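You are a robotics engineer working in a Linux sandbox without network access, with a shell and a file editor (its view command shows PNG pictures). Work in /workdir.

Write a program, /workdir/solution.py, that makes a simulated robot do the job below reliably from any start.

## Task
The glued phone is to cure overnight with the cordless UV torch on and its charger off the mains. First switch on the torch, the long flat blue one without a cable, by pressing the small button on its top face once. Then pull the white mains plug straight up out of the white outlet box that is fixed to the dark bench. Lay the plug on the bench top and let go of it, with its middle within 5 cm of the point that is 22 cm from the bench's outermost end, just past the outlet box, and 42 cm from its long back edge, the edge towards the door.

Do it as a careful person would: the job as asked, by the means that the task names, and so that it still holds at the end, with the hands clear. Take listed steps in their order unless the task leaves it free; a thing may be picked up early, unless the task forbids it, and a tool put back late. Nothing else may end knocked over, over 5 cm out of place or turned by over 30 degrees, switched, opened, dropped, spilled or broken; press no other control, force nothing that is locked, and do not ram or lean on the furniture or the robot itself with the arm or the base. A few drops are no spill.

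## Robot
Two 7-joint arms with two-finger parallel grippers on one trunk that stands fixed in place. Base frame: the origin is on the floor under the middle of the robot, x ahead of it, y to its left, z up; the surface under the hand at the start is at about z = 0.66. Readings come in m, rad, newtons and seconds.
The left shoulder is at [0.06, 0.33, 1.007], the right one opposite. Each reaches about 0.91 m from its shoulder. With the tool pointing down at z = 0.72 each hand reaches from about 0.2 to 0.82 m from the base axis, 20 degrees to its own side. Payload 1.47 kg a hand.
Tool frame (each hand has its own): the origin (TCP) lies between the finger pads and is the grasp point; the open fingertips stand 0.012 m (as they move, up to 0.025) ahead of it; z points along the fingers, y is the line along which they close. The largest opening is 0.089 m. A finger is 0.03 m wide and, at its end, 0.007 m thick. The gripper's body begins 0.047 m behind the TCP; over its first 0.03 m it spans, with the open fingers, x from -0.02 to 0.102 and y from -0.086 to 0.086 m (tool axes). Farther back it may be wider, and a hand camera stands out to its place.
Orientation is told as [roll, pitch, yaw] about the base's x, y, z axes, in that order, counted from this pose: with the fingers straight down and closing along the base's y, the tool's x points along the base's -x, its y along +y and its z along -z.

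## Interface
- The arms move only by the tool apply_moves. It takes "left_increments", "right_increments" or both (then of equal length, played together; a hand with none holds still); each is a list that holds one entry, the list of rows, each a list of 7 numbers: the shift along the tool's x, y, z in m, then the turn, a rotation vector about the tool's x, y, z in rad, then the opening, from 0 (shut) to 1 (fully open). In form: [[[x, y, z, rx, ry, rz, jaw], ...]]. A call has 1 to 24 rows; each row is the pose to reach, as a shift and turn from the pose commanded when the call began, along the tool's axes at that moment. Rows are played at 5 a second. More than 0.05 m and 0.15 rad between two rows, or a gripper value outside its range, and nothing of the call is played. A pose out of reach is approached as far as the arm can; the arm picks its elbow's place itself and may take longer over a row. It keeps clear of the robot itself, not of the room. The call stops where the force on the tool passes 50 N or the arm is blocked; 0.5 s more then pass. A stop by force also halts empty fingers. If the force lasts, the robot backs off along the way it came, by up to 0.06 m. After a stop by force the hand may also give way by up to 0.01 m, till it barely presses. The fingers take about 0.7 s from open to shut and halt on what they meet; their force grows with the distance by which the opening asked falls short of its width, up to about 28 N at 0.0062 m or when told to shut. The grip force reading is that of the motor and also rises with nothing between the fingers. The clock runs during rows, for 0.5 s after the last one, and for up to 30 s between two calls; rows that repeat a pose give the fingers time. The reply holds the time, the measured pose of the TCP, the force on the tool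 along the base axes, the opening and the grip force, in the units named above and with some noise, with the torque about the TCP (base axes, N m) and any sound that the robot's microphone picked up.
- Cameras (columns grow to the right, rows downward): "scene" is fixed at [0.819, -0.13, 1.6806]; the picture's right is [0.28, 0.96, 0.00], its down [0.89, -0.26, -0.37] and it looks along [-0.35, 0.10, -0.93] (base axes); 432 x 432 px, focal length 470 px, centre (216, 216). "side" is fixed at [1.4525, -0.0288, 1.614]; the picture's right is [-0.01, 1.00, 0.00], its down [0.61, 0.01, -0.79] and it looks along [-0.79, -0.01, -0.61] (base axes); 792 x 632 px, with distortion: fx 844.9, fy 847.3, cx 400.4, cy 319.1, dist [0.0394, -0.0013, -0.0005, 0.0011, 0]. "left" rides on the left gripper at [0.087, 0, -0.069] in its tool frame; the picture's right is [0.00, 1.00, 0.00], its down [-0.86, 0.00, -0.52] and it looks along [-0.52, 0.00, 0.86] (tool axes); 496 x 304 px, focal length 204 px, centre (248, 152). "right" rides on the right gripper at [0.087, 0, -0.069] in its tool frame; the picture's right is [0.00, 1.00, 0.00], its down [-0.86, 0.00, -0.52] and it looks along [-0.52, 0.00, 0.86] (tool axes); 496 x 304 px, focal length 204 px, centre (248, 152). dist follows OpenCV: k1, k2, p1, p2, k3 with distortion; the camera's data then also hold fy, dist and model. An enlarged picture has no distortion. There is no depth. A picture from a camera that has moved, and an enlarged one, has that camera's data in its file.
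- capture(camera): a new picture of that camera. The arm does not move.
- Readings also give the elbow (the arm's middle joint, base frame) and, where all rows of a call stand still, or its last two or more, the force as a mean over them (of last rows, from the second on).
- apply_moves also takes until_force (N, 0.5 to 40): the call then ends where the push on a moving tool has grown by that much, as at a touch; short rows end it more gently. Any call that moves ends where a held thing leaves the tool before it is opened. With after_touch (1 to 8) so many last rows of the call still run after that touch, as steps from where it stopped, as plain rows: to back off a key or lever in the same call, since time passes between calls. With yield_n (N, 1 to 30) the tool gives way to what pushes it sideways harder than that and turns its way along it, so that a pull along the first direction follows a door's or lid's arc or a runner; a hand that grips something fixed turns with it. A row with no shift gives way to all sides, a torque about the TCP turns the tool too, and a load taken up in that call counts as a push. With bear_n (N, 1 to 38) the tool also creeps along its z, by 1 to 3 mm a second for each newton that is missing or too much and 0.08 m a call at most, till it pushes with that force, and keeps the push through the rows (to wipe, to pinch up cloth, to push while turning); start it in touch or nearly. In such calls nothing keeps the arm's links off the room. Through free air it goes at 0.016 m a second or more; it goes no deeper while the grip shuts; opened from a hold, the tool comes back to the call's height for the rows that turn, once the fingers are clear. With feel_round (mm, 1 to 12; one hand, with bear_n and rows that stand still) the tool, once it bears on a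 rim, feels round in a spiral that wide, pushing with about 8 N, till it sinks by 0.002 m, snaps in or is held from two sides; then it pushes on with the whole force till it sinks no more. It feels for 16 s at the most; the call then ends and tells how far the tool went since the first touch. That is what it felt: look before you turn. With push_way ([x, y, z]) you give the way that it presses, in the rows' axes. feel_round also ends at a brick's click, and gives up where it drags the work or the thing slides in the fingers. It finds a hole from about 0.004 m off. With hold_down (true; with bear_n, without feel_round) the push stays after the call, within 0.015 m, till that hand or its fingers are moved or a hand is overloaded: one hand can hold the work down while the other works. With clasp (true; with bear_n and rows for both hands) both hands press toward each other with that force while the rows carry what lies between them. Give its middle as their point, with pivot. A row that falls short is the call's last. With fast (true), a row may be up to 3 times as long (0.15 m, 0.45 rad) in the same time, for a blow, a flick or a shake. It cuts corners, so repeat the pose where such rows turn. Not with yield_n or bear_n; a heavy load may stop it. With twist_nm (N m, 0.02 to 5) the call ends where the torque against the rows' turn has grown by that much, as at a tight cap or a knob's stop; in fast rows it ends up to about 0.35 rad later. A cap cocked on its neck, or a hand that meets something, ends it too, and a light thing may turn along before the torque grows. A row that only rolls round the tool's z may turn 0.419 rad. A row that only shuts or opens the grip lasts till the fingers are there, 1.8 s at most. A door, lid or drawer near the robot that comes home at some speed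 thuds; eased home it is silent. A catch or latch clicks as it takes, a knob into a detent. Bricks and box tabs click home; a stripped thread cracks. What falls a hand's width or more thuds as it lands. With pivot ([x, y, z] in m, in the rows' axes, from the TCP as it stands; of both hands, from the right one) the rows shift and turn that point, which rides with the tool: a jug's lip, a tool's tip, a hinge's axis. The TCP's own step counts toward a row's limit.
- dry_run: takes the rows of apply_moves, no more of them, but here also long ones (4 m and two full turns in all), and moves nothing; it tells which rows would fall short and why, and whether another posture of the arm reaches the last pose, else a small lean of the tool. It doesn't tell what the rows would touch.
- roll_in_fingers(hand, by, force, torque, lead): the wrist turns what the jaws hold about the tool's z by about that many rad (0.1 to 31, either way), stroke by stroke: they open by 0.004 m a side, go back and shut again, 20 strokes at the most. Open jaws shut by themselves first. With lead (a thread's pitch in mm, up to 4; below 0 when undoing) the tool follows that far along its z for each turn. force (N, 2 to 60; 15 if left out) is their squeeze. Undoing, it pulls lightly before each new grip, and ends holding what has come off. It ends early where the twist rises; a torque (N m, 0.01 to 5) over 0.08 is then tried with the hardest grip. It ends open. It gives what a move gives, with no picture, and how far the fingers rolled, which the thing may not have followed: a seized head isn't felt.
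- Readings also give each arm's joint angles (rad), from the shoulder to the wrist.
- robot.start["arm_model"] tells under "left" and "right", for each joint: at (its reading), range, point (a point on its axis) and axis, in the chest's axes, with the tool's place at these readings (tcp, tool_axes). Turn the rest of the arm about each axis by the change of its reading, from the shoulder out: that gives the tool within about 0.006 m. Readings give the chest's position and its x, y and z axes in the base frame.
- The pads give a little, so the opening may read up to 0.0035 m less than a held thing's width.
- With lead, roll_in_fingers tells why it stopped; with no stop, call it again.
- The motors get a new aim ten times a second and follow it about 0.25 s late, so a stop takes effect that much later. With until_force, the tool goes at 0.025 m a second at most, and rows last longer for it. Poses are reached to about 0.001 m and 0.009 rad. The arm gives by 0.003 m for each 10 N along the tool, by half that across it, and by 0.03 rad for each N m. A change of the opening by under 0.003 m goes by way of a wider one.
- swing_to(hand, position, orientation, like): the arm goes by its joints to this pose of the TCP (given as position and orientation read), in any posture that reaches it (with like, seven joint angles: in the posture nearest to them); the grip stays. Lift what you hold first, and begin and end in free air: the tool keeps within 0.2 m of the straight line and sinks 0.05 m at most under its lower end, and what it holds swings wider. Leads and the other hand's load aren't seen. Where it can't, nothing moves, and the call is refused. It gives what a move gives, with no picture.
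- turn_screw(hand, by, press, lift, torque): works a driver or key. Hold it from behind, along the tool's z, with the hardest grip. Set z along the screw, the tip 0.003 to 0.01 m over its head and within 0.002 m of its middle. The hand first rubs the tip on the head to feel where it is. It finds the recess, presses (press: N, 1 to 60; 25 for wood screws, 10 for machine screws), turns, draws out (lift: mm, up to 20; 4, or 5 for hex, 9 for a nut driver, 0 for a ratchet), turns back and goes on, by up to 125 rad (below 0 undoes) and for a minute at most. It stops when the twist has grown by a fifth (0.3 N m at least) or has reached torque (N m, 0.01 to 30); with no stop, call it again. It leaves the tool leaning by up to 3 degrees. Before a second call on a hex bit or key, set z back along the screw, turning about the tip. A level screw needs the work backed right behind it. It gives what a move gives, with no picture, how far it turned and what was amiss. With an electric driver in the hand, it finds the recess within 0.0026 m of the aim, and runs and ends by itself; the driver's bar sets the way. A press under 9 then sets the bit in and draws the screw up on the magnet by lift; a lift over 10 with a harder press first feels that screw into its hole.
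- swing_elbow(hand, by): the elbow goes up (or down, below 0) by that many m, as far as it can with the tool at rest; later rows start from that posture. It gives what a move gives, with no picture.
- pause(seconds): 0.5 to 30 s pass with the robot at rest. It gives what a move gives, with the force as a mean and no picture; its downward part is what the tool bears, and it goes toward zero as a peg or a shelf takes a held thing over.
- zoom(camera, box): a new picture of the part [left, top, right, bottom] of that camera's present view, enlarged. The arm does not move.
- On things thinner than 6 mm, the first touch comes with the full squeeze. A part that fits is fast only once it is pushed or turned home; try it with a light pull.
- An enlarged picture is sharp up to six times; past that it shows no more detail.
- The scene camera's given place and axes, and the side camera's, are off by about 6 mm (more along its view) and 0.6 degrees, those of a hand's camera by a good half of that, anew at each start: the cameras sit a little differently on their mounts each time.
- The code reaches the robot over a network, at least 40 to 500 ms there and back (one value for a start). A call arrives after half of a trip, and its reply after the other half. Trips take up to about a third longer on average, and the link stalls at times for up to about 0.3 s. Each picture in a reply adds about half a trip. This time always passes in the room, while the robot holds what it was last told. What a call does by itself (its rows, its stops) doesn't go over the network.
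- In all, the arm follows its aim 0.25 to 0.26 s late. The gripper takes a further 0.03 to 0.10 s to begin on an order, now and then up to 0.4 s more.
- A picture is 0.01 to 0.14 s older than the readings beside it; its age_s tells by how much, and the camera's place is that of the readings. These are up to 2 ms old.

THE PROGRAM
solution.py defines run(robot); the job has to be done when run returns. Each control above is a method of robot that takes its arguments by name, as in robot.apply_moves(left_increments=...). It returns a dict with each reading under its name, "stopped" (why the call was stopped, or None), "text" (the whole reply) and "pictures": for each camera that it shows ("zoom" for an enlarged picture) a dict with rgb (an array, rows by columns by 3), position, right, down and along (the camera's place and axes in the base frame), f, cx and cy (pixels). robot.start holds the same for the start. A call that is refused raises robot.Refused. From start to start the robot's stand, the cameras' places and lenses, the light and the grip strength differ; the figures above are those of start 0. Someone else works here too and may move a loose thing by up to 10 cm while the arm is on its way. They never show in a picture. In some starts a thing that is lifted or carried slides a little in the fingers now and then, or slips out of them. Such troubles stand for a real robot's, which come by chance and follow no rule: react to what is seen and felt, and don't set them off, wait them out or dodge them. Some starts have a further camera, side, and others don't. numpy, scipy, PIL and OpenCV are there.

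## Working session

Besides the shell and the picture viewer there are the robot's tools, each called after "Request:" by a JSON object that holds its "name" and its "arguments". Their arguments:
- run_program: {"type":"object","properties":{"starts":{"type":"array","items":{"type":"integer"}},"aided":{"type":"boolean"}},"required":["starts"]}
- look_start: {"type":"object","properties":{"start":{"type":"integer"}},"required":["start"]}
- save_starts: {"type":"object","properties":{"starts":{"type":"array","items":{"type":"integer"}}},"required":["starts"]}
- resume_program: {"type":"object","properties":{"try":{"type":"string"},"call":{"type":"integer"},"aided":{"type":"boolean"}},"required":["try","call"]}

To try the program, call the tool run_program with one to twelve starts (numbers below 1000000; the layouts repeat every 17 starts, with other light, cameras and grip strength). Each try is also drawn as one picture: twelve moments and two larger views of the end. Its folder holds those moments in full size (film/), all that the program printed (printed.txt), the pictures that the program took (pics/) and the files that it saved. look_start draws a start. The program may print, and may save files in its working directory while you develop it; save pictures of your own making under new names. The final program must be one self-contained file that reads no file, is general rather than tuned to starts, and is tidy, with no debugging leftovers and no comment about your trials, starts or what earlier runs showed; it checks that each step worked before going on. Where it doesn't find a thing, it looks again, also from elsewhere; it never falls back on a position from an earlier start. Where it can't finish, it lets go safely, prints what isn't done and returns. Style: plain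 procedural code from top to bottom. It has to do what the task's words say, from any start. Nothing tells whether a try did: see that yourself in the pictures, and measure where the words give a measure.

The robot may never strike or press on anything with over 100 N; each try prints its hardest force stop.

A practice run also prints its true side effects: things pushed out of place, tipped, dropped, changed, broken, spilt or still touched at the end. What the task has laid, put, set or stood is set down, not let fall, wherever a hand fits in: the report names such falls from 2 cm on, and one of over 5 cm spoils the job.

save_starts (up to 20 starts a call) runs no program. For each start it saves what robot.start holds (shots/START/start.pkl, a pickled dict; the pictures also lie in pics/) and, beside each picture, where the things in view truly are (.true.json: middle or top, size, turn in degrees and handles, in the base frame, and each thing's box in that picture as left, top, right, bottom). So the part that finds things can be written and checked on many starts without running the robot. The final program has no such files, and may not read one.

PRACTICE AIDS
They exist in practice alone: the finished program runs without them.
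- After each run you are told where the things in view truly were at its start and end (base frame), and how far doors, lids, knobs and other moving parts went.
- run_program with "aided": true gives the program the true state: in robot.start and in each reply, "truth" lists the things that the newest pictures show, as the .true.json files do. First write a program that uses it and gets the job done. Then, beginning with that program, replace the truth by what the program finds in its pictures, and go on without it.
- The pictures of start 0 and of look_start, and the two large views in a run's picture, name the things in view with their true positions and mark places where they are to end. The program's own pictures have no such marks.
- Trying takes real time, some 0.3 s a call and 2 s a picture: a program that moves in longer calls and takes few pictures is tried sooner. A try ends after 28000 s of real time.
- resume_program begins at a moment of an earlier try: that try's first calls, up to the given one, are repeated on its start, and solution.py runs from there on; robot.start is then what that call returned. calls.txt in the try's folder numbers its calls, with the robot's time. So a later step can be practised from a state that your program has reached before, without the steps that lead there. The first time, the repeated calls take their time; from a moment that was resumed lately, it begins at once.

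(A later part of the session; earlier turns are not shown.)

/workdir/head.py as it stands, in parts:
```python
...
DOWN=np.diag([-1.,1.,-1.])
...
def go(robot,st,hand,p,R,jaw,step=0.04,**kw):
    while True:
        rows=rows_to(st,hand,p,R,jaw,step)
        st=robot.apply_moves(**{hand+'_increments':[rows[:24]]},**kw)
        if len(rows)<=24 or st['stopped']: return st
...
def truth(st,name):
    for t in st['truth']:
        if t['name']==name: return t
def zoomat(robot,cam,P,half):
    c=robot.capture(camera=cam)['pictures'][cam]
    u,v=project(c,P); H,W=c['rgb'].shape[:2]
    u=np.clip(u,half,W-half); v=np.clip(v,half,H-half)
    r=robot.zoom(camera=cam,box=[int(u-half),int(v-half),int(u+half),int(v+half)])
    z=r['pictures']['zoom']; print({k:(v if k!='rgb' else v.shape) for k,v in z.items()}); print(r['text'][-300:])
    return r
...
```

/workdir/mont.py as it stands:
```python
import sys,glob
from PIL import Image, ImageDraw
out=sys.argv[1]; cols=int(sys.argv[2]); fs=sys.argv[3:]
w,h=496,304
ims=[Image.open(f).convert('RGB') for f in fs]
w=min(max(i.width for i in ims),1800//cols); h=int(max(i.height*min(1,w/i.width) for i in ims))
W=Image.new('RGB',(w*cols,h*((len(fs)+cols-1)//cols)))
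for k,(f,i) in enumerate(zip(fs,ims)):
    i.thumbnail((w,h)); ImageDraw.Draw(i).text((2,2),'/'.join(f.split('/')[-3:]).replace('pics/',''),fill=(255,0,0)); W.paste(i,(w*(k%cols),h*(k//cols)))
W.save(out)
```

View /workdir/pics/o.png

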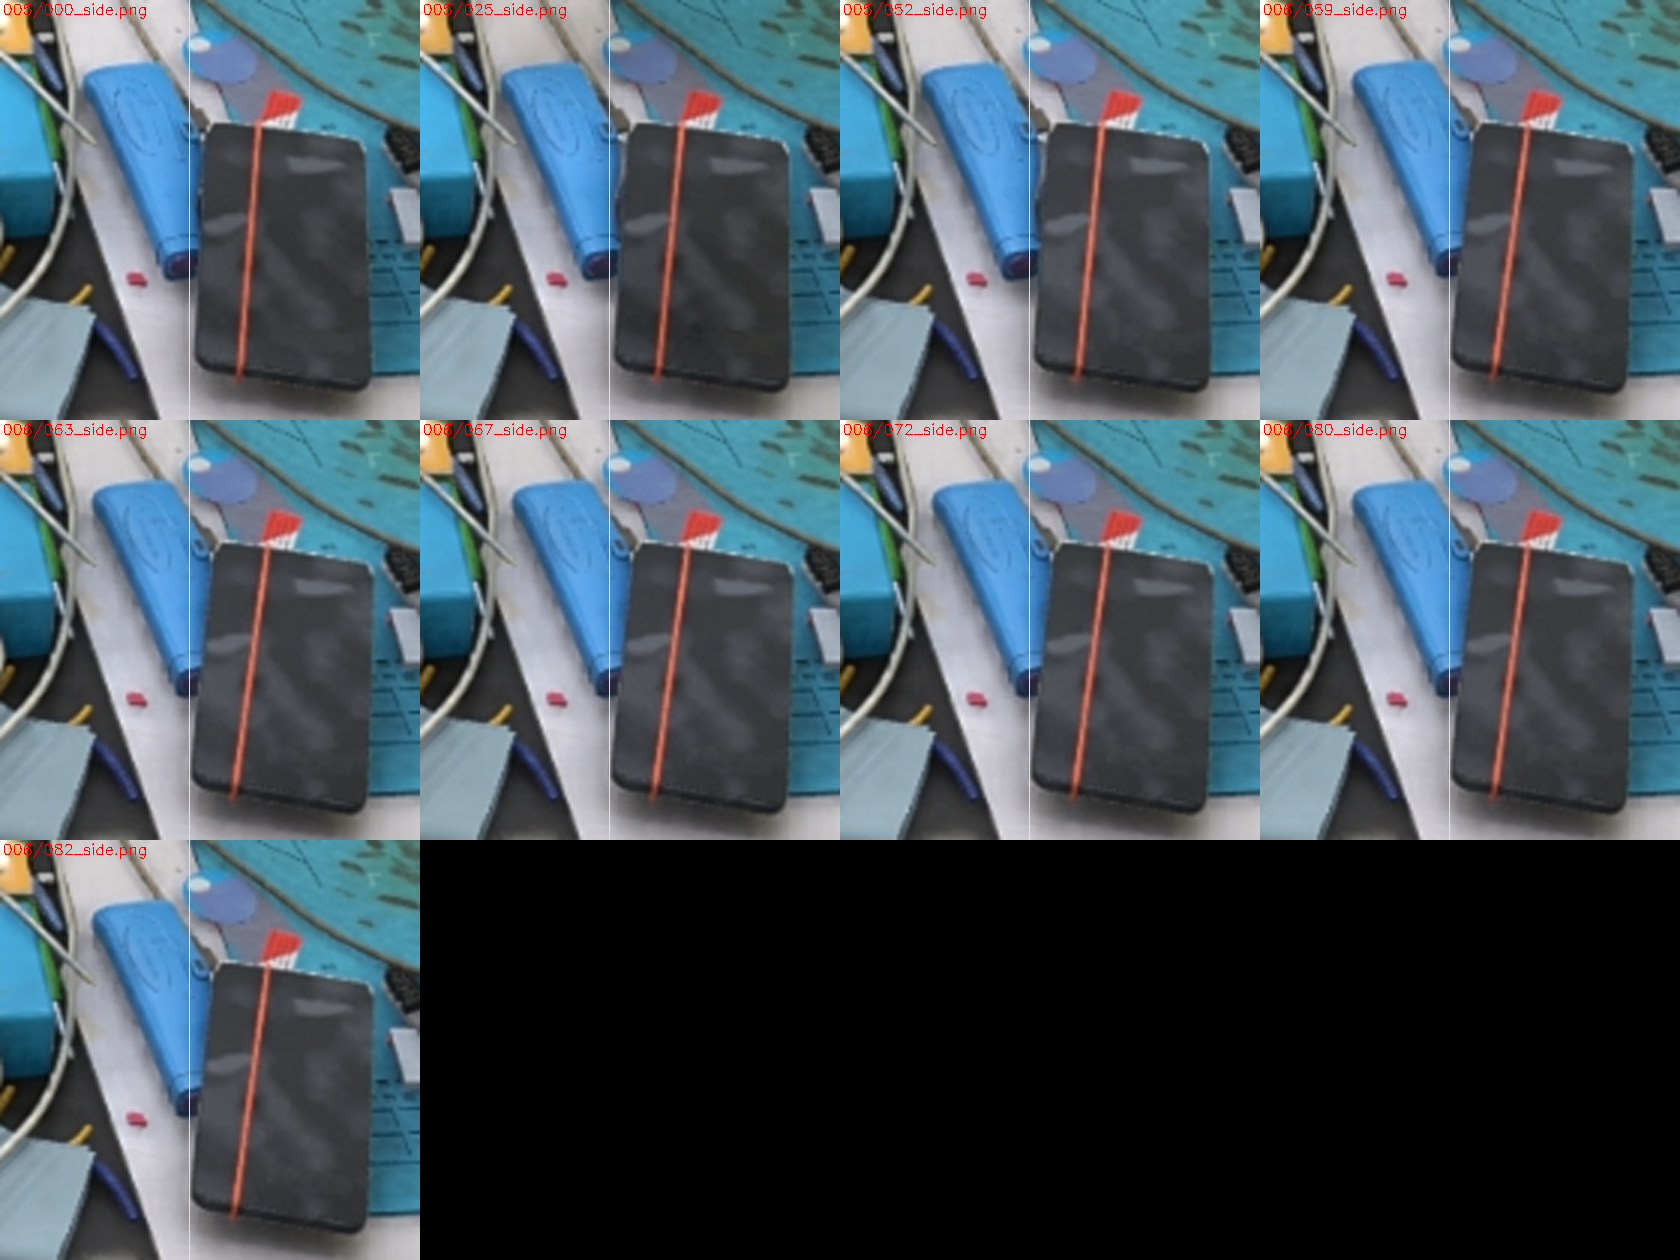

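```bash
cd /workdir; grep -E '^(touch)' runs/005_start0/printed.txt | cut -c300-900; cat head.py > solution.py; cat >> solution.py <<'E'
def sh(tag,st):
    t=truth(st,'uv torch button'); u=truth(st,'uv curing torch')
    print(tag,st['time'],st['left_position'],st['left_force'],st['stopped'] and st['stopped'][:20],[l for l in st['text'].split('\n') if l.startswith('heard')],t and (t['centre'],t['now']),u and (u['centre'],u['yaw'],u['tilt']))
def run(robot):
    st=robot.start
    b=np.array(truth(st,'uv torch button')['centre'])
    print([k for k in st])
    st=go(robot,st,'left',b+[0.0,0,0.12],DOWN,1.0)
    zoomat(robot,'left',b+[0.03,0,0],60)
    zoomat(robot,'side',b+[0.04,0,0.0],60)
    R=Rot.from_euler('z',0.19).as_matrix()@Rot.from_euler('y',0.2).as_matrix()@Rot.from_euler('x',-0.15).as_matrix()@DOWN
    corner=np.array([-0.012,0.0065,0.0245])
    p=b+[0.001,0,0.001]-R@corner
    st=go(robot,st,'left',p+[0.0,0,0.05],R,0.0)
    st=robot.pause(seconds=0.5)
    st=go(robot,st,'left',p+[0.0,0,0.006],R,0.0,step=0.01)
    st=robot.pause(seconds=0.5)
    st=go(robot,st,'left',p+[0.0,0,0.006],R,0.0,step=0.01)
    st=zoomat(robot,'side',b+[0,0,0.0],50)
    dn=R.T@[0,0,-1]
    for i in range(24):
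        st=robot.apply_moves(left_increments=[[[*(dn*0.0005),0,0,0,0]]*3])
        sh('push',st)
        if st['left_force'][2]>5: break
    zoomat(robot,'side',b+[0,0,0.0],50)
    for i in range(10):
        st=robot.apply_moves(left_increments=[[[*(-dn*0.0005),0,0,0,0]]*2])
        sh('back',st)
    st=go(robot,st,'left',p+[0.0,0,0.05],R,0.0)
    st=go(robot,st,'left',b+[0.0,0,0.12],DOWN,1.0)
    zoomat(robot,'left',b+[0.03,0,0],60)
    zoomat(robot,'side',b+[0.04,0,0.0],60)
E
```

```text
 the tool's z of: [0.349, -6.283]", 'heard: click', "stopped in row 22 (left hand): the force on the tool changed by as much as was asked; the commanded pose now lies on the row's line, as far along as the tool got"] [('uv torch button', [0.52, 0.173, 0.786], 0.0005, None, None), ('charger plug', [0.755, -0.2, 0.802], None, -90.0, 0), ('uv curing torch', [0.535, 0.16, 0.776], None, -79.0, 0)]
```

Request:
{"name": "run_program", "arguments": {"starts": [0], "aided": true}}

```text
start 0: the program ran to its end; ended at 44 s after 50 calls; force stops 0; side effects: none; picture: runs/007_start0/film.png
truly, at the start (base frame, m): uv torch button middle [0.52, 0.173, 0.786], slid to -0.0 (shut 0.0, open 0.002); charger plug middle [0.755, -0.2, 0.802], turned -90.0 degrees; charger cord middle [0.646, -0.067, 0.78]; glue tube middle [0.392, 0.088, 0.775], turned -93.0 degrees; steel spudger middle [0.498, 0.091, 0.804], turned 121.0 degrees; glue cap middle [0.334, 0.091, 0.767], turned -93.0 degrees; round opening pick middle [0.445, 0.2, 0.77], turned -90.0 degrees; black usb-c plug middle [0.411, 0.112, 0.763], turned -86.0 degrees; dirty usb cable middle [0.454, 0.233, 0.771]; red backing film middle [0.465, 0.21, 0.77], turned -90.0 degrees; black usb plug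 middle [0.496, -0.259, 0.667], turned -160.0 degrees; blue bit holder middle [0.446, 0.111, 0.763], turned -71.0 degrees; gold usb plug middle [0.476, 0.083, 0.78], turned -85.0 degrees; soldering iron middle [0.367, 0.313, 0.776], turned -23.0 degrees; gold usb-c plug middle [0.388, 0.053, 0.763], turned -96.0 degrees; cream usb plug middle [0.478, 0.061, 0.78], turned -85.0 degrees
truly, at the end (base frame, m): uv torch button middle [0.52, 0.173, 0.786], slid to -0.0 (shut 0.0, open 0.002); charger plug middle [0.755, -0.2, 0.802], turned -90.0 degrees; steel spudger middle [0.498, 0.091, 0.804], turned 121.0 degrees; uv curing torch middle [0.535, 0.16, 0.776], turned -79.0 degrees; brown usb-c plug middle [0.495, 0.182, 0.769], turned -76.0 degrees; rubber band middle [0.604, 0.189, 0.791], turned -101.0 degrees; smartphone middle [0.606, 0.205, 0.791], turned -99.0 degrees; red backing film middle [0.465, 0.21, 0.77], turned -90.0 degrees; round opening pick middle [0.445, 0.2, 0.77], turned -90.0 degrees; gold usb plug middle [0.476, 0.083, 0.78], turned -85.0 degrees; usb charger middle [0.531, 0.068, 0.781], turned -85.0 degrees; green screwdriver middle [0.497, 0.106, 0.765], turned -83.0 degrees; dirty usb cable middle [0.454, 0.233, 0.771]; pull tab middle [0.603, 0.141, 0.767], turned -90.0 degrees; contact eraser middle [0.566, 0.273, 0.773], turned -90.0 degrees; cream usb plug middle [0.478, 0.061, 0.78], turned -85.0 degrees
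truly, parts that move: uv torch button slides from 0 (shut) to 2 (open) mm: -0 at the start, -0 to 1.5 on the way, -0 at the end
0.8123] [-0.6, -0.1, 4.0] None [] ([0.52, 0.173, 0.785], 0.0015) ([0.535, 0.16, 0.776], -79.0, 0)
push 30.4 [0.5151, 0.1696, 0.8123] [0.1, 0.5, 4.2] None [] ([0.52, 0.173, 0.785], 0.0015) ([0.535, 0.16, 0.776], -79.0, 0)
push 31.6 [0.5151, 0.1696, 0.8122] [-1.5, 0.3, 5.6] None [] ([0.52, 0.173, 0.785], 0.0015) ([0.535, 0.16, 0.776], -79.0, 0)
{'position': array([ 1.4525, -0.0288,  1.614 ]), 'right': array([-0.0149,  0.9999,  0.    ]), 'down': array([ 0.6075,  0.009 , -0.7942]), 'along': array([-0.7942, -0.0118, -0.6076]), 'f': 5365.0, 'cx': -532.5, 'cy': -81.6, 'age_s': 0.087, 'rgb': (632, 792, 3)}
6.35 times; it has an f, cx and cy of its own
back 32.7 [0.5152, 0.1696, 0.8122] [-1.5, 0.2, 4.9] None [] ([0.52, 0.173, 0.785], 0.0015) ([0.535, 0.16, 0.776], -79.0, 0)
back 33.7 [0.5152, 0.1696, 0.8122] [-0.4, 0.3, 5.3] None [] ([0.52, 0.173, 0.785], 0.0015) ([0.535, 0.16, 0.776], -79.0, 0)
back 34.6 [0.5152, 0.1696, 0.8127] [1.7, -0.2, 3.4] None [] ([0.52, 0.173, 0.785], 0.0015) ([0.535, 0.16, 0.776], -79.0, 0)
back 35.6 [0.5152, 0.1696, 0.8127] [-0.8, -0.5, 3.3] None [] ([0.52, 0.173, 0.785], 0.0015) ([0.535, 0.16, 0.776], -79.0, 0)
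back 36.6 [0.5152, 0.1696, 0.8127] [-0.9, -0.6, 3.2] None [] ([0.52, 0.173, 0.785], 0.0015) ([0.535, 0.16, 0.776], -79.0, 0)
back 37.5 [0.5146, 0.1696, 0.8134] [0.7, -0.4, 2.0] None [] ([0.52, 0.173, 0.785], 0.0012) ([0.535, 0.16, 0.776], -79.0, 0)
back 38.5 [0.5146, 0.1696, 0.8139] [-0.3, 0.7, 1.8] None [] ([0.52, 0.173, 0.785], 0.0008) ([0.535, 0.16, 0.776], -79.0, 0)
back 39.4 [0.5146, 0.1697, 0.8143] [-0.5, -0.5, 1.7] None [] ([0.52, 0.173, 0.786], 0.0005) ([0.535, 0.16, 0.776], -79.0, 0)
back 40.4 [0.5146, 0.1697, 0.8146] [-0.7, -1.3, 1.9] None [] ([0.52, 0.173, 0.786], 0.0002) ([0.535, 0.16, 0.776], -79.0, 0)
back 41.4 [0.5147, 0.1697, 0.8148] [0.1, -0.9, 1.3] None [] ([0.52, 0.173, 0.786], -0.0) ([0.535, 0.16, 0.776], -79.0, 0)
{'position': array([0.4344, 0.1725, 0.9753]), 'right': array([-0.0043,  1.    , -0.0025]), 'down': array([0.8539, 0.005 , 0.5203]), 'along': array([ 0.5203,  0.    , -0.8539]), 'f': 516.3, 'cx': 248.0, 'cy': 154.5, 'age_s': 0.03, 'rgb': (304, 496, 3)}
2.53 times; it has an f, cx and cy of its own
{'position': array([ 1.4525, -0.0288,  1.614 ]), 'right': array([-0.0149,  0.9999,  0.    ]), 'down': array([ 0.6075,  0.009 , -0.7942]), 'along': array([-0.7942, -0.0118, -0.6076]), 'f': 4472.6, 'cx': -393.8, 'cy': -110.4, 'age_s': 0.082, 'rgb': (632, 792, 3)}
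5.29 times; it has an f, cx and cy of its own
```

```bash
cd /workdir; grep -E '^(push|back|\[)' runs/007_start0/printed.txt | cut -c1-400; python3 mont.py pics/m.png 3 runs/007_start0/pics/*zoom.png
```

```text
['stopped', 'text', 'time', 'left_position', 'left_orientation', 'left_force', 'left_ft_torque', 'left_grip_width', 'left_grasp_force', 'left_joint angles', 'left_elbow', 'right_position', 'right_orientation', 'right_force', 'right_ft_torque', 'right_grip_width', 'right_grasp_force', 'right_joint angles', 'right_elbow', 'chest position', 'chest axes', 'truth', 'pictures', 'arm_model']
push 9.6 [0.5152, 0.1693, 0.8202] [0.3, 0.0, -0.8] None [] ([0.52, 0.173, 0.786], -0.0) ([0.535, 0.16, 0.776], -79.0, 0)
push 10.7 [0.5148, 0.1694, 0.8189] [-0.2, -1.1, -0.1] None [] ([0.52, 0.173, 0.786], -0.0) ([0.535, 0.16, 0.776], -79.0, 0)
push 11.9 [0.5149, 0.1694, 0.8189] [-0.5, -0.2, 0.3] None [] ([0.52, 0.173, 0.786], -0.0) ([0.535, 0.16, 0.776], -79.0, 0)
push 13.0 [0.5149, 0.1695, 0.8181] [-0.9, -0.7, -0.8] None [] ([0.52, 0.173, 0.786], -0.0) ([0.535, 0.16, 0.776], -79.0, 0)
push 14.2 [0.515, 0.1695, 0.8181] [0.0, -0.2, -0.3] None [] ([0.52, 0.173, 0.786], -0.0) ([0.535, 0.16, 0.776], -79.0, 0)
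push 15.3 [0.515, 0.1693, 0.8169] [0.4, 0.8, 0.7] None [] ([0.52, 0.173, 0.786], -0.0) ([0.535, 0.16, 0.776], -79.0, 0)
push 16.5 [0.515, 0.1693, 0.8169] [0.2, -0.2, -0.3] None [] ([0.52, 0.173, 0.786], -0.0) ([0.535, 0.16, 0.776], -79.0, 0)
push 17.6 [0.5149, 0.1691, 0.8159] [-0.8, 0.2, -0.3] None [] ([0.52, 0.173, 0.786], -0.0) ([0.535, 0.16, 0.776], -79.0, 0)
push 18.8 [0.514, 0.1696, 0.8151] [0.0, -0.4, 0.2] None [] ([0.52, 0.173, 0.786], -0.0) ([0.535, 0.16, 0.776], -79.0, 0)
push 19.9 [0.5141, 0.1696, 0.8151] [0.1, 0.1, 0.1] None [] ([0.52, 0.173, 0.786], -0.0) ([0.535, 0.16, 0.776], -79.0, 0)
push 21.1 [0.5141, 0.1696, 0.8151] [1.0, -0.1, -0.2] None [] ([0.52, 0.173, 0.786], -0.0) ([0.535, 0.16, 0.776], -79.0, 0)
push 22.3 [0.5148, 0.1695, 0.8141] [0.6, -0.5, 1.7] None [] ([0.52, 0.173, 0.786], 0.0004) ([0.535, 0.16, 0.776], -79.0, 0)
push 23.4 [0.5147, 0.1696, 0.814] [0.7, -0.2, 1.4] None [] ([0.52, 0.173, 0.786], 0.0005) ([0.535, 0.16, 0.776], -79.0, 0)
push 24.6 [0.5147, 0.1694, 0.8132] [0.6, 0.0, 3.0] None ['heard: click'] ([0.52, 0.173, 0.785], 0.0013) ([0.535, 0.16, 0.776], -79.0, 0)
push 25.8 [0.5148, 0.1694, 0.8132] [0.1, -0.2, 2.5] None [] ([0.52, 0.173, 0.785], 0.0013) ([0.535, 0.16, 0.776], -79.0, 0)
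push 26.9 [0.5148, 0.1694, 0.813] [0.1, 0.2, 2.1] None [] ([0.52, 0.173, 0.785], 0.0015) ([0.535, 0.16, 0.776], -79.0, 0)
push 28.1 [0.5148, 0.1694, 0.813] [0.1, 0.6, 3.8] None [] ([0.52, 0.173, 0.785], 0.0015) ([0.535, 0.16, 0.776], -79.0, 0)
push 29.2 [0.515, 0.1696, 0.8123] [-0.6, -0.1, 4.0] None [] ([0.52, 0.173, 0.785], 0.0015) ([0.535, 0.16, 0.776], -79.0, 0)
push 30.4 [0.5151, 0.1696, 0.8123] [0.1, 0.5, 4.2] None [] ([0.52, 0.173, 0.785], 0.0015) ([0.535, 0.16, 0.776], -79.0, 0)
push 31.6 [0.5151, 0.1696, 0.8122] [-1.5, 0.3, 5.6] None [] ([0.52, 0.173, 0.785], 0.0015) ([0.535, 0.16, 0.776], -79.0, 0)
back 32.7 [0.5152, 0.1696, 0.8122] [-1.5, 0.2, 4.9] None [] ([0.52, 0.173, 0.785], 0.0015) ([0.535, 0.16, 0.776], -79.0, 0)
back 33.7 [0.5152, 0.1696, 0.8122] [-0.4, 0.3, 5.3] None [] ([0.52, 0.173, 0.785], 0.0015) ([0.535, 0.16, 0.776], -79.0, 0)
back 34.6 [0.5152, 0.1696, 0.8127] [1.7, -0.2, 3.4] None [] ([0.52, 0.173, 0.785], 0.0015) ([0.535, 0.16, 0.776], -79.0, 0)
back 35.6 [0.5152, 0.1696, 0.8127] [-0.8, -0.5, 3.3] None [] ([0.52, 0.173, 0.785], 0.0015) ([0.535, 0.16, 0.776], -79.0, 0)
back 36.6 [0.5152, 0.1696, 0.8127] [-0.9, -0.6, 3.2] None [] ([0.52, 0.173, 0.785], 0.0015) ([0.535, 0.16, 0.776], -79.0, 0)
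back 37.5 [0.5146, 0.1696, 0.8134] [0.7, -0.4, 2.0] None [] ([0.52, 0.173, 0.785], 0.0012) ([0.535, 0.16, 0.776], -79.0, 0)
back 38.5 [0.5146, 0.1696, 0.8139] [-0.3, 0.7, 1.8] None [] ([0.52, 0.173, 0.785], 0.0008) ([0.535, 0.16, 0.776], -79.0, 0)
back 39.4 [0.5146, 0.1697, 0.8143] [-0.5, -0.5, 1.7] None [] ([0.52, 0.173, 0.786], 0.0005) ([0.535, 0.16, 0.776], -79.0, 0)
back 40.4 [0.5146, 0.1697, 0.8146] [-0.7, -1.3, 1.9] None [] ([0.52, 0.173, 0.786], 0.0002) ([0.535, 0.16, 0.776], -79.0, 0)
back 41.4 [0.5147, 0.1697, 0.8148] [0.1, -0.9, 1.3] None [] ([0.52, 0.173, 0.786], -0.0) ([0.535, 0.16, 0.776], -79.0, 0)
```

View /workdir/pics/m.png

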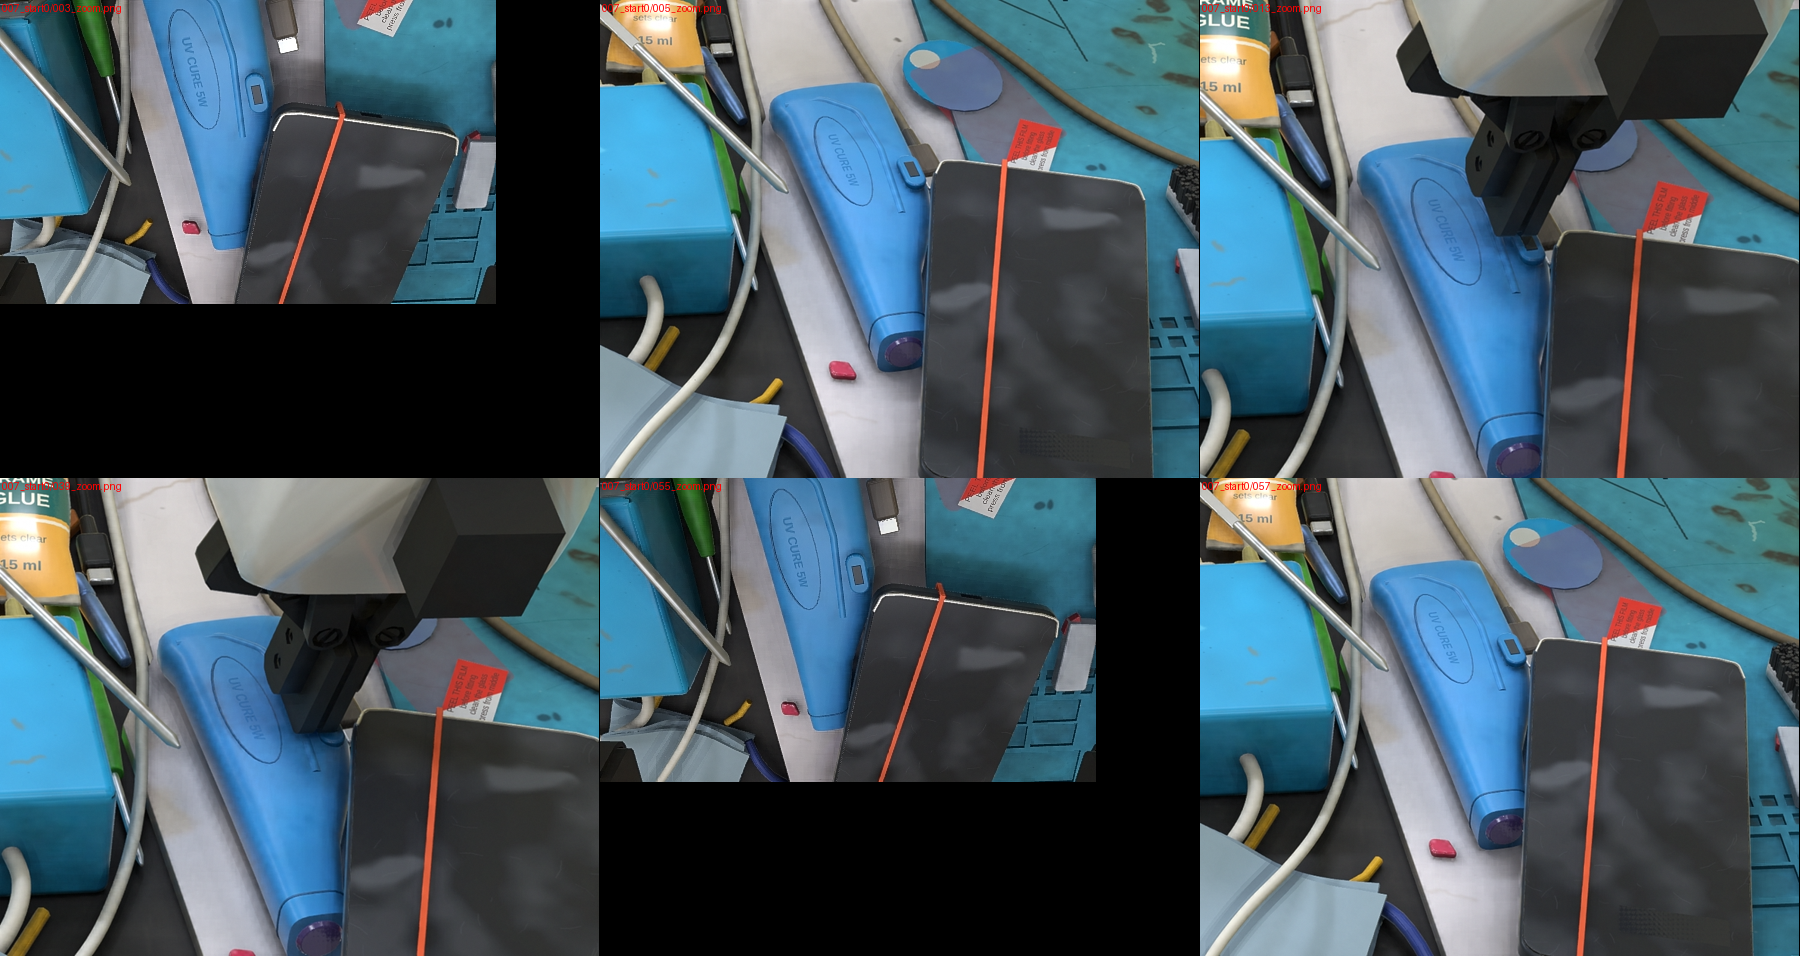

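```bash
cd /workdir; cat > collect.py <<'E'
import numpy as np, cv2, pickle
from scipy.spatial.transform import Rotation as Rot
DOWN=np.diag([-1.,1.,-1.]); UP=np.array([0,0,1.])
L={}; LOG=[]
def axes(yaw=0,pitch=0): return Rot.from_euler('yz',[pitch,yaw]).as_matrix()@DOWN
def pose(h): return np.array(L[h+'_position']),Rot.from_euler('xyz',L[h+'_orientation']).as_matrix()@DOWN
def T(name):
    for t in L.get('truth',[]):
        if t['name']==name: return t
def show(tag,h):
    st=L; t=T('charger plug'); b=T('uv torch button')
    print(tag,st['time'],st[h+'_position'],st[h+'_orientation'],'F',st[h+'_force'],st[h+'_grip_width'],st[h+'_grasp_force'],st['stopped'] and st['stopped'][:90],[l for l in st['text'].split('\n') if not l.startswith(('left_','right_','chest','time','left joints','right joints','stopped'))], t and (t['centre'],t['yaw'],t['tilt']), b and b['centre'])
def play(robot,h,rows,**kw):
    L.update(robot.apply_moves(**{h+'_increments':[[list(map(float,r)) for r in rows]]},**kw))
def go(robot,h,p,R,jaw,step=0.04,**kw):
    for _ in range(6):
        p0,R0=pose(h); d=R0.T@(p-p0); w=Rot.from_matrix(R0.T@R).as_rotvec()
        n=int(max(1,np.ceil(np.linalg.norm(d)/step),np.ceil(np.linalg.norm(w)/0.12)))
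        rows=[[*(d*k/n),*(w*k/n),jaw] for k in range(1,n+1)][:22]
        play(robot,h,rows+[rows[-1]]*2,**kw)
        if n<=22 or L['stopped']: break
    p0,R0=pose(h); e=np.linalg.norm(p0-p); a=Rot.from_matrix(R0.T@R).magnitude()
    if e>0.003 or a>0.02: show(f'OFF {e:.4f} {a:.3f}',h)
def project(c,P):
    d=np.asarray(P,float)-np.asarray(c['position']); z=d@np.asarray(c['along'])
    return np.array([c['f']*(d@np.asarray(c['right']))/z+c['cx'], c['f']*(d@np.asarray(c['down']))/z+c['cy']])
def cap(robot,cam,tag):
    r=robot.capture(camera=cam); L.update(r); c=r['pictures'][cam]; LOG.append((tag,c,r.get('truth'),{k:v for k,v in r.items() if k.startswith(('left','right'))})); return c
def zoom(robot,cam,c,P,rad,tag):
    u,v=project(c,P); H,W=c['rgb'].shape[:2]; half=min(H//2,max(26,rad*c['f']/((P-c['position'])@c['along'])))
    u=np.clip(u,half,W-half); v=np.clip(v,half,H-half)
    r=robot.zoom(camera=cam,box=[int(u-half),int(v-half),int(u+half),int(v+half)]); L.update(r); LOG.append((tag,r['pictures']['zoom'],r.get('truth'),{k:v for k,v in r.items() if k.startswith(('left','right'))}))
def run(robot):
    L.update(robot.start)
    b=np.array(T('uv torch button')['centre']); pl=np.array(T('charger plug')['centre'])
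    go(robot,'left',np.array([0.45,0.22,1.06]),axes(),1); cap(robot,'left','surveyL0')
    go(robot,'left',np.array([0.45,0.12,1.06]),axes(),1); cap(robot,'left','surveyL1')
    for k,yaw in enumerate((0.19+1.57,0.19)):
        R=axes(yaw); go(robot,'left',b+R@[-0.02,0,-0.11],R,1); c=cap(robot,'left',f'torch{k}')
        b=np.array(T('uv torch button')['centre']); show('torch','left')
        zoom(robot,'left',c,b,0.08,f'torchz{k}')
    R=axes(0.19,0.09); tip=np.array([-0.012,0.007,0.025]); p=b+axes(0.19)@[-0.003,0.0035,0]-R@tip
    go(robot,'left',p+UP*0.05,R,0); go(robot,'left',p+UP*0.012,R,0,step=0.02); c=cap(robot,'left','hover'); show('hover','left')
    for _ in range(2):
        dn=R.T@-UP
        play(robot,'left',[[*(dn*0.0006*k),0,0,0,0] for k in range(1,22)]+[[*(-dn*0.003*k),0,0,0,0] for k in (1,2,3)],until_force=3.5,after_touch=3); show('press','left')
        if L['stopped']: break
    go(robot,'left',p+UP*0.1,R,0); go(robot,'left',np.array([0.40,0.28,1.06]),axes(),1)
    go(robot,'right',np.array([0.55,-0.27,1.08]),axes(),1); cap(robot,'right','surveyR0')
    go(robot,'right',np.array([0.55,-0.17,1.08]),axes(),1); cap(robot,'right','surveyR1')
    go(robot,'right',pl+[-0.02,-0.0,0.28],axes(0,-0.3),1); cap(robot,'right','corner'); show('corner','right')
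    for k,yaw in enumerate((-1.57,0)):
        R=axes(yaw); go(robot,'right',pl+R@[-0.02,0,-0.14],R,1); c=cap(robot,'right',f'box{k}'); show('box','right')
        zoom(robot,'right',c,pl,0.08,f'boxz{k}')
    R=axes(); go(robot,'right',pl+UP*0.04,R,0.65,step=0.02)
    play(robot,'right',[[0,0,0.0012*k,0,0,0,0.65] for k in range(1,25)],until_force=3); show('plate','right')
    go(robot,'right',pl+UP*0.024,R,0.65)
    play(robot,'right',[[0,0,0,0,0,0,0]]); show('grip','right'); cap(robot,'right','grip')
    play(robot,'right',[[0,0,-0.002*k,0,0,0,0] for k in range(1,15)]+[[0,0,-0.028,0,0,0,0]]*2); show('pull','right'); cap(robot,'right','pulled')
    tg=pl+[-0.065,0.11,0]; tg[2]=0.76
    z=L['right_position'][2]
    go(robot,'right',np.array([tg[0],tg[1],z]),R,0,step=0.015); show('carry','right'); cap(robot,'right','carried')
    go(robot,'right',tg+UP*0.06,R,0,step=0.015); show('low','right')
    play(robot,'right',[[0,0,0.0012*k,0,0,0,0] for k in range(1,25)],until_force=2); show('down','right')
    play(robot,'right',[[0,0,0,0,0,0,j] for j in np.linspace(0.4,0.8,10)]); show('open','right')
    go(robot,'right',tg+UP*0.10,R,0.8,step=0.015); go(robot,'right',tg+UP*0.18,R,1); c=cap(robot,'right','after'); show('after','right')
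    cap(robot,'scene','afterscene')
    pickle.dump(LOG,open('log.pkl','wb'))
E
cp collect.py solution.py
```

```text
(no output)
```

Request:
{"name": "run_program", "arguments": {"starts": [0,1,2,3,4,5,6,7,8,9,10,11], "aided": true}}

```text
start 0: the program ran to its end; ended at 69 s after 45 calls; force stops 0; side effects: none; picture: runs/008_start0/film.png
truly, at the start (base frame, m): uv torch button middle [0.52, 0.173, 0.786], slid to -0.0 (shut 0.0, open 0.002); charger plug middle [0.755, -0.2, 0.802], turned -90.0 degrees; charger cord middle [0.646, -0.067, 0.78]; glue tube middle [0.392, 0.088, 0.775], turned -93.0 degrees; steel spudger middle [0.498, 0.091, 0.804], turned 121.0 degrees; glue cap middle [0.334, 0.091, 0.767], turned -93.0 degrees; round opening pick middle [0.445, 0.2, 0.77], turned -90.0 degrees; black usb-c plug middle [0.411, 0.112, 0.763], turned -86.0 degrees; dirty usb cable middle [0.454, 0.233, 0.771]; red backing film middle [0.465, 0.21, 0.77], turned -90.0 degrees; black usb plug middle [0.496, -0.259, 0.667], turned -160.0 degrees; blue bit holder middle [0.446, 0.111, 0.763], turned -71.0 degrees; gold usb plug middle [0.476, 0.083, 0.78], turned -85.0 degrees; soldering iron middle [0.367, 0.313, 0.776], turned -23.0 degrees; gold usb-c plug middle [0.388, 0.053, 0.763], turned -96.0 degrees; cream usb plug middle [0.478, 0.061, 0.78], turned -85.0 degrees
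truly, at the end (base frame, m): uv torch button middle [0.52, 0.173, 0.786], slid to -0.0 (shut 0.0, open 0.002); charger plug middle [0.67, -0.095, 0.781], turned -47.0 degrees; charger cord middle [0.598, -0.053, 0.777]; dead board middle [0.78, -0.07, 0.761], turned -84.0 degrees; white usb-a plug middle [0.699, 0.038, 0.764], turned -117.0 degrees; donor board middle [0.78, 0.0, 0.761], turned -87.0 degrees; cleaning rag middle [0.648, 0.074, 0.764]; wire offcut middle [0.593, 0.076, 0.762], turned -90.0 degrees; usb charger middle [0.531, 0.068, 0.781], turned -85.0 degrees; wire offcut middle [0.644, 0.125, 0.764], turned -153.0 degrees; wire offcut middle [0.611, 0.112, 0.762], turned -90.0 degrees; phone cell middle [0.79, 0.11, 0.763], turned -94.0 degrees; soldering iron middle [0.367, 0.313, 0.776], turned -23.0 degrees; steel spudger middle [0.498, 0.091, 0.804], turned 121.0 degrees; white usb plug middle [0.48, 0.042, 0.78], turned -85.0 degrees; dirty usb cable middle [0.454, 0.233, 0.771]
truly, parts that move: uv torch button slides from 0 (shut) to 2 (open) mm: -0 at the start, -0 to -0 on the way, -0 at the end
0.755, -0.2, 0.802], -90.0, 0) [0.52, 0.173, 0.786]
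corner 34.5 [0.7353, -0.1998, 1.0825] [0.0, -0.297, 0.0] F [0.3, 0.0, 0.3] 0.0888 0.0 None ['taken'] ([0.755, -0.2, 0.802], -90.0, 0) [0.52, 0.173, 0.786]
OFF 0.0112 0.114 38.1 [0.7509, -0.2189, 0.9524] [0.017, -0.019, -1.459] F [0.2, 0.0, 0.2] 0.0888 0.1 None ['right hand out of reach, approached as far as the arm can: row 14 (row 14: the arm is stretched; short by 0.01 m and 0.105 rad)'] ([0.755, -0.2, 0.802], -90.0, 0) [0.52, 0.173, 0.786]
box 38.1 [0.7509, -0.2189, 0.9524] [0.017, -0.019, -1.459] F [0.2, 0.0, 0.2] 0.0888 0.1 None ['taken'] ([0.755, -0.2, 0.802], -90.0, 0) [0.52, 0.173, 0.786]
OFF 0.0309 1.348 39.3 [0.7516, -0.2182, 0.9506] [0.017, -0.019, -1.348] F [0.0, -0.1, 1.3] 0.0888 0.0 None ['right hand out of reach, approached as far as the arm can: row 2 (row 2: the arm is stretched; short by 0.004 m and 0.122 rad)'] ([0.755, -0.2, 0.802], -90.0, 0) [0.52, 0.173, 0.786]
box 39.3 [0.7516, -0.2182, 0.9506] [0.017, -0.019, -1.348] F [0.0, -0.1, 1.3] 0.0888 0.0 None ['taken'] ([0.755, -0.2, 0.802], -90.0, 0) [0.52, 0.173, 0.786]
plate 47.5 [0.7554, -0.1997, 0.8206] [0.0, -0.002, 0.002] F [0.3, 0.7, 0.2] 0.058 0.0 stopped in row 21 (right hand): the force on the tool changed by as much as was asked; the [] ([0.755, -0.2, 0.802], -90.0, 0) [0.52, 0.173, 0.786]
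grip 50.3 [0.7556, -0.2002, 0.8254] [0.0, -0.002, 0.002] F [1.0, 0.5, 0.1] 0.0359 27.9 None [] ([0.755, -0.2, 0.802], -90.0, 0) [0.52, 0.173, 0.786]
pull 54.2 [0.7555, -0.2004, 0.8533] [0.0, -0.002, 0.0] F [0.5, 0.0, -0.5] 0.0359 27.8 None ['heard: pop'] ([0.755, -0.2, 0.83], -90.0, 0) [0.52, 0.173, 0.786]
carry 57.0 [0.6897, -0.0891, 0.8542] [0.0, 0.007, -0.004] F [0.3, -1.1, -0.4] 0.0359 27.4 None [] ([0.689, -0.089, 0.83], -90.0, 1) [0.52, 0.173, 0.786]
low 58.6 [0.689, -0.091, 0.8195] [0.005, -0.004, 0.0] F [0.6, -0.2, -0.4] 0.0359 27.6 None [] ([0.689, -0.091, 0.796], -90.0, 0) [0.52, 0.173, 0.786]
down 62.1 [0.6902, -0.091, 0.8054] [0.005, -0.004, 0.0] F [-0.3, -0.8, 0.1] 0.0359 28.2 stopped in row 14 (right hand): the force on the tool changed by as much as was asked; the [] ([0.69, -0.091, 0.782], -90.0, 0) [0.52, 0.173, 0.786]
open 65.3 [0.6901, -0.0901, 0.8055] [0.003, -0.002, 0.004] F [-1.3, 0.6, 0.6] 0.0713 0.0 None [] ([0.67, -0.095, 0.781], -47.0, 11) [0.52, 0.173, 0.786]
after 68.6 [0.69, -0.0904, 0.9396] [0.0, -0.004, -0.002] F [-0.8, 1.3, -0.1] 0.0887 0.0 None ['taken'] ([0.67, -0.095, 0.781], -47.0, 11) [0.52, 0.173, 0.786]

start 1: the program ran to its end; ended at 74 s after 45 calls; force stops 0; side effects: none; picture: runs/008_start1/film.png
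truly, at the start (base frame, m): uv torch button middle [0.47, 0.123, 0.786], slid to -0.0 (shut 0.0, open 0.002); charger plug middle [0.705, -0.25, 0.802], turned -90.0 degrees; steel spudger middle [0.448, 0.041, 0.804], turned 121.0 degrees; red backing film middle [0.415, 0.16, 0.77], turned -90.0 degrees; uv curing torch middle [0.485, 0.11, 0.776], turned -79.0 degrees; brown usb-c plug middle [0.445, 0.132, 0.769], turned -76.0 degrees; dirty usb cable middle [0.404, 0.183, 0.771]; rubber band middle [0.554, 0.139, 0.791], turned -101.0 degrees; round opening pick middle [0.395, 0.15, 0.77], turned -90.0 degrees; smartphone middle [0.556, 0.155, 0.791], turned -99.0 degrees; flux tin middle [0.503, 0.254, 0.786], turned -90.0 degrees; gold usb plug middle [0.426, 0.033, 0.78], turned -85.0 degrees; contact eraser middle [0.516, 0.223, 0.773], turned -90.0 degrees; green screwdriver middle [0.447, 0.056, 0.765], turned -83.0 degrees; usb charger middle [0.481, 0.018, 0.781], turned -85.0 degrees; cleaning toothbrush middle [0.535, 0.246, 0.777], turned -73.0 degrees
truly, at the end (base frame, m): uv torch button middle [0.47, 0.123, 0.786], slid to -0.0 (shut 0.0, open 0.002); charger plug middle [0.618, -0.146, 0.781], turned -47.0 degrees; charger cord middle [0.547, -0.103, 0.777]; dead board middle [0.73, -0.12, 0.761], turned -84.0 degrees; white usb-a plug middle [0.649, -0.012, 0.764], turned -117.0 degrees; donor board middle [0.73, -0.05, 0.761], turned -87.0 degrees; cleaning rag middle [0.598, 0.024, 0.764]; wire offcut middle [0.543, 0.026, 0.762], turned -90.0 degrees; usb charger middle [0.481, 0.018, 0.781], turned -85.0 degrees; wire offcut middle [0.594, 0.075, 0.764], turned -153.0 degrees; wire offcut middle [0.561, 0.062, 0.762], turned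 -90.0 degrees; phone cell middle [0.74, 0.06, 0.763], turned -94.0 degrees; steel spudger middle [0.448, 0.041, 0.804], turned 121.0 degrees; white usb plug middle [0.43, -0.008, 0.78], turned -85.0 degrees; flux tin middle [0.503, 0.254, 0.786], turned -90.0 degrees; pull tab middle [0.553, 0.091, 0.767], turned -90.0 degrees
truly, parts that move: uv torch button slides from 0 (shut) to 2 (open) mm: -0 at the start, -0 to -0 on the way, -0 at the end
7, 1.0787] [0.0, -0.002, 0.0] F [0.8, 0.0, -0.2] 0.089 0.0 None [] ([0.705, -0.25, 0.802], -90.0, 0) [0.47, 0.123, 0.786]
OFF 0.0038 0.002 34.4 [0.5531, -0.1719, 1.081] [0.0, 0.0, -0.002] F [-0.9, 0.1, -0.4] 0.089 0.1 None [] ([0.705, -0.25, 0.802], -90.0, 0) [0.47, 0.123, 0.786]
OFF 0.0041 0.007 36.5 [0.6826, -0.2468, 1.0831] [-0.001, -0.293, 0.002] F [-0.6, 0.8, -0.3] 0.089 0.0 None [] ([0.705, -0.25, 0.802], -90.0, 0) [0.47, 0.123, 0.786]
corner 36.5 [0.6826, -0.2468, 1.0831] [-0.001, -0.293, 0.002] F [-0.6, 0.8, -0.3] 0.089 0.0 None ['taken'] ([0.705, -0.25, 0.802], -90.0, 0) [0.47, 0.123, 0.786]
box 40.5 [0.7053, -0.2723, 0.9412] [0.003, -0.002, -1.571] F [0.2, -0.3, 0.2] 0.089 0.1 None ['taken'] ([0.705, -0.25, 0.802], -90.0, 0) [0.47, 0.123, 0.786]
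box 44.7 [0.7229, -0.2512, 0.942] [0.007, -0.003, 0.002] F [0.3, 0.9, 0.4] 0.089 0.0 None ['taken'] ([0.705, -0.25, 0.802], -90.0, 0) [0.47, 0.123, 0.786]
plate 52.2 [0.7063, -0.252, 0.8207] [-0.001, 0.003, 0.0] F [0.1, 0.3, 0.9] 0.0579 0.0 stopped in row 21 (right hand): the force on the tool changed by as much as was asked; the [] ([0.705, -0.25, 0.802], -90.0, 0) [0.47, 0.123, 0.786]
grip 55.2 [0.705, -0.2499, 0.8269] [-0.007, 0.0, 0.0] F [0.1, -3.4, 1.3] 0.0361 27.7 None [] ([0.705, -0.25, 0.802], -90.0, 0) [0.47, 0.123, 0.786]
pull 59.3 [0.7055, -0.2479, 0.8539] [-0.003, 0.002, -0.002] F [0.9, 0.2, -1.1] 0.0361 27.6 None ['heard: pop'] ([0.705, -0.248, 0.829], -90.0, 1) [0.47, 0.123, 0.786]
carry 62.3 [0.6398, -0.1407, 0.8546] [0.002, -0.003, 0.002] F [0.2, -1.1, -0.6] 0.0361 27.5 None [] ([0.64, -0.141, 0.83], -90.0, 1) [0.47, 0.123, 0.786]
low 64.2 [0.6399, -0.1393, 0.8187] [0.002, -0.003, 0.002] F [1.1, -0.8, -0.7] 0.0361 28.2 None [] ([0.64, -0.139, 0.794], -90.0, 1) [0.47, 0.123, 0.786]
down 67.3 [0.6391, -0.1402, 0.8065] [0.004, -0.003, 0.002] F [0.7, -0.8, 0.0] 0.0361 27.5 stopped in row 12 (right hand): the force on the tool changed by as much as was asked; the [] ([0.639, -0.14, 0.782], -90.0, 1) [0.47, 0.123, 0.786]
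open 70.1 [0.6388, -0.1403, 0.8065] [0.001, -0.002, -0.002] F [0.1, 0.5, -0.6] 0.0714 0.0 None [] ([0.618, -0.146, 0.781], -47.0, 11) [0.47, 0.123, 0.786]
OFF 0.0043 0.009 73.4 [0.638, -0.1372, 0.9375] [-0.005, 0.002, 0.007] F [0.7, -0.7, -0.5] 0.0887 0.1 None [] ([0.618, -0.146, 0.781], -47.0, 11) [0.47, 0.123, 0.786]
after 73.4 [0.638, -0.1372, 0.9375] [-0.005, 0.002, 0.007] F [0.7, -0.7, -0.5] 0.0887 0.1 None ['taken'] ([0.618, -0.146, 0.781], -47.0, 11) [0.47, 0.123, 0.786]

start 2: the program ran to its end; ended at 77 s after 45 calls; force stops 0; side effects: none; picture: runs/008_start2/film.png
truly, at the start (base frame, m): uv torch button middle [0.47, 0.173, 0.786], slid to -0.0 (shut 0.0, open 0.002); charger plug middle [0.705, -0.2, 0.802], turned -90.0 degrees; steel spudger middle [0.448, 0.091, 0.804], turned 121.0 degrees; uv curing torch middle [0.485, 0.16, 0.776], turned -79.0 degrees; red backing film middle [0.415, 0.21, 0.77], turned -90.0 degrees; brown usb-c plug middle [0.445, 0.182, 0.769], turned -76.0 degrees; round opening pick middle [0.395, 0.2, 0.77], turned -90.0 degrees; dirty usb cable middle [0.404, 0.233, 0.771]; gold usb plug middle [0.426, 0.083, 0.78], turned -85.0 degrees; rubber band middle [0.554, 0.189, 0.791], turned -101.0 degrees; smartphone middle [0.556, 0.205, 0.791], turned -99.0 degrees; cream usb plug middle [0.428, 0.061, 0.78], turned -85.0 degrees; green screwdriver middle [0.447, 0.106, 0.765], turned -83.0 degrees; usb charger middle [0.481, 0.068, 0.781], turned -85.0 degrees; blue bit holder middle [0.396, 0.111, 0.763], turned -71.0 degrees; rubber block middle [0.548, 0.228, 0.778], turned -100.0 degrees
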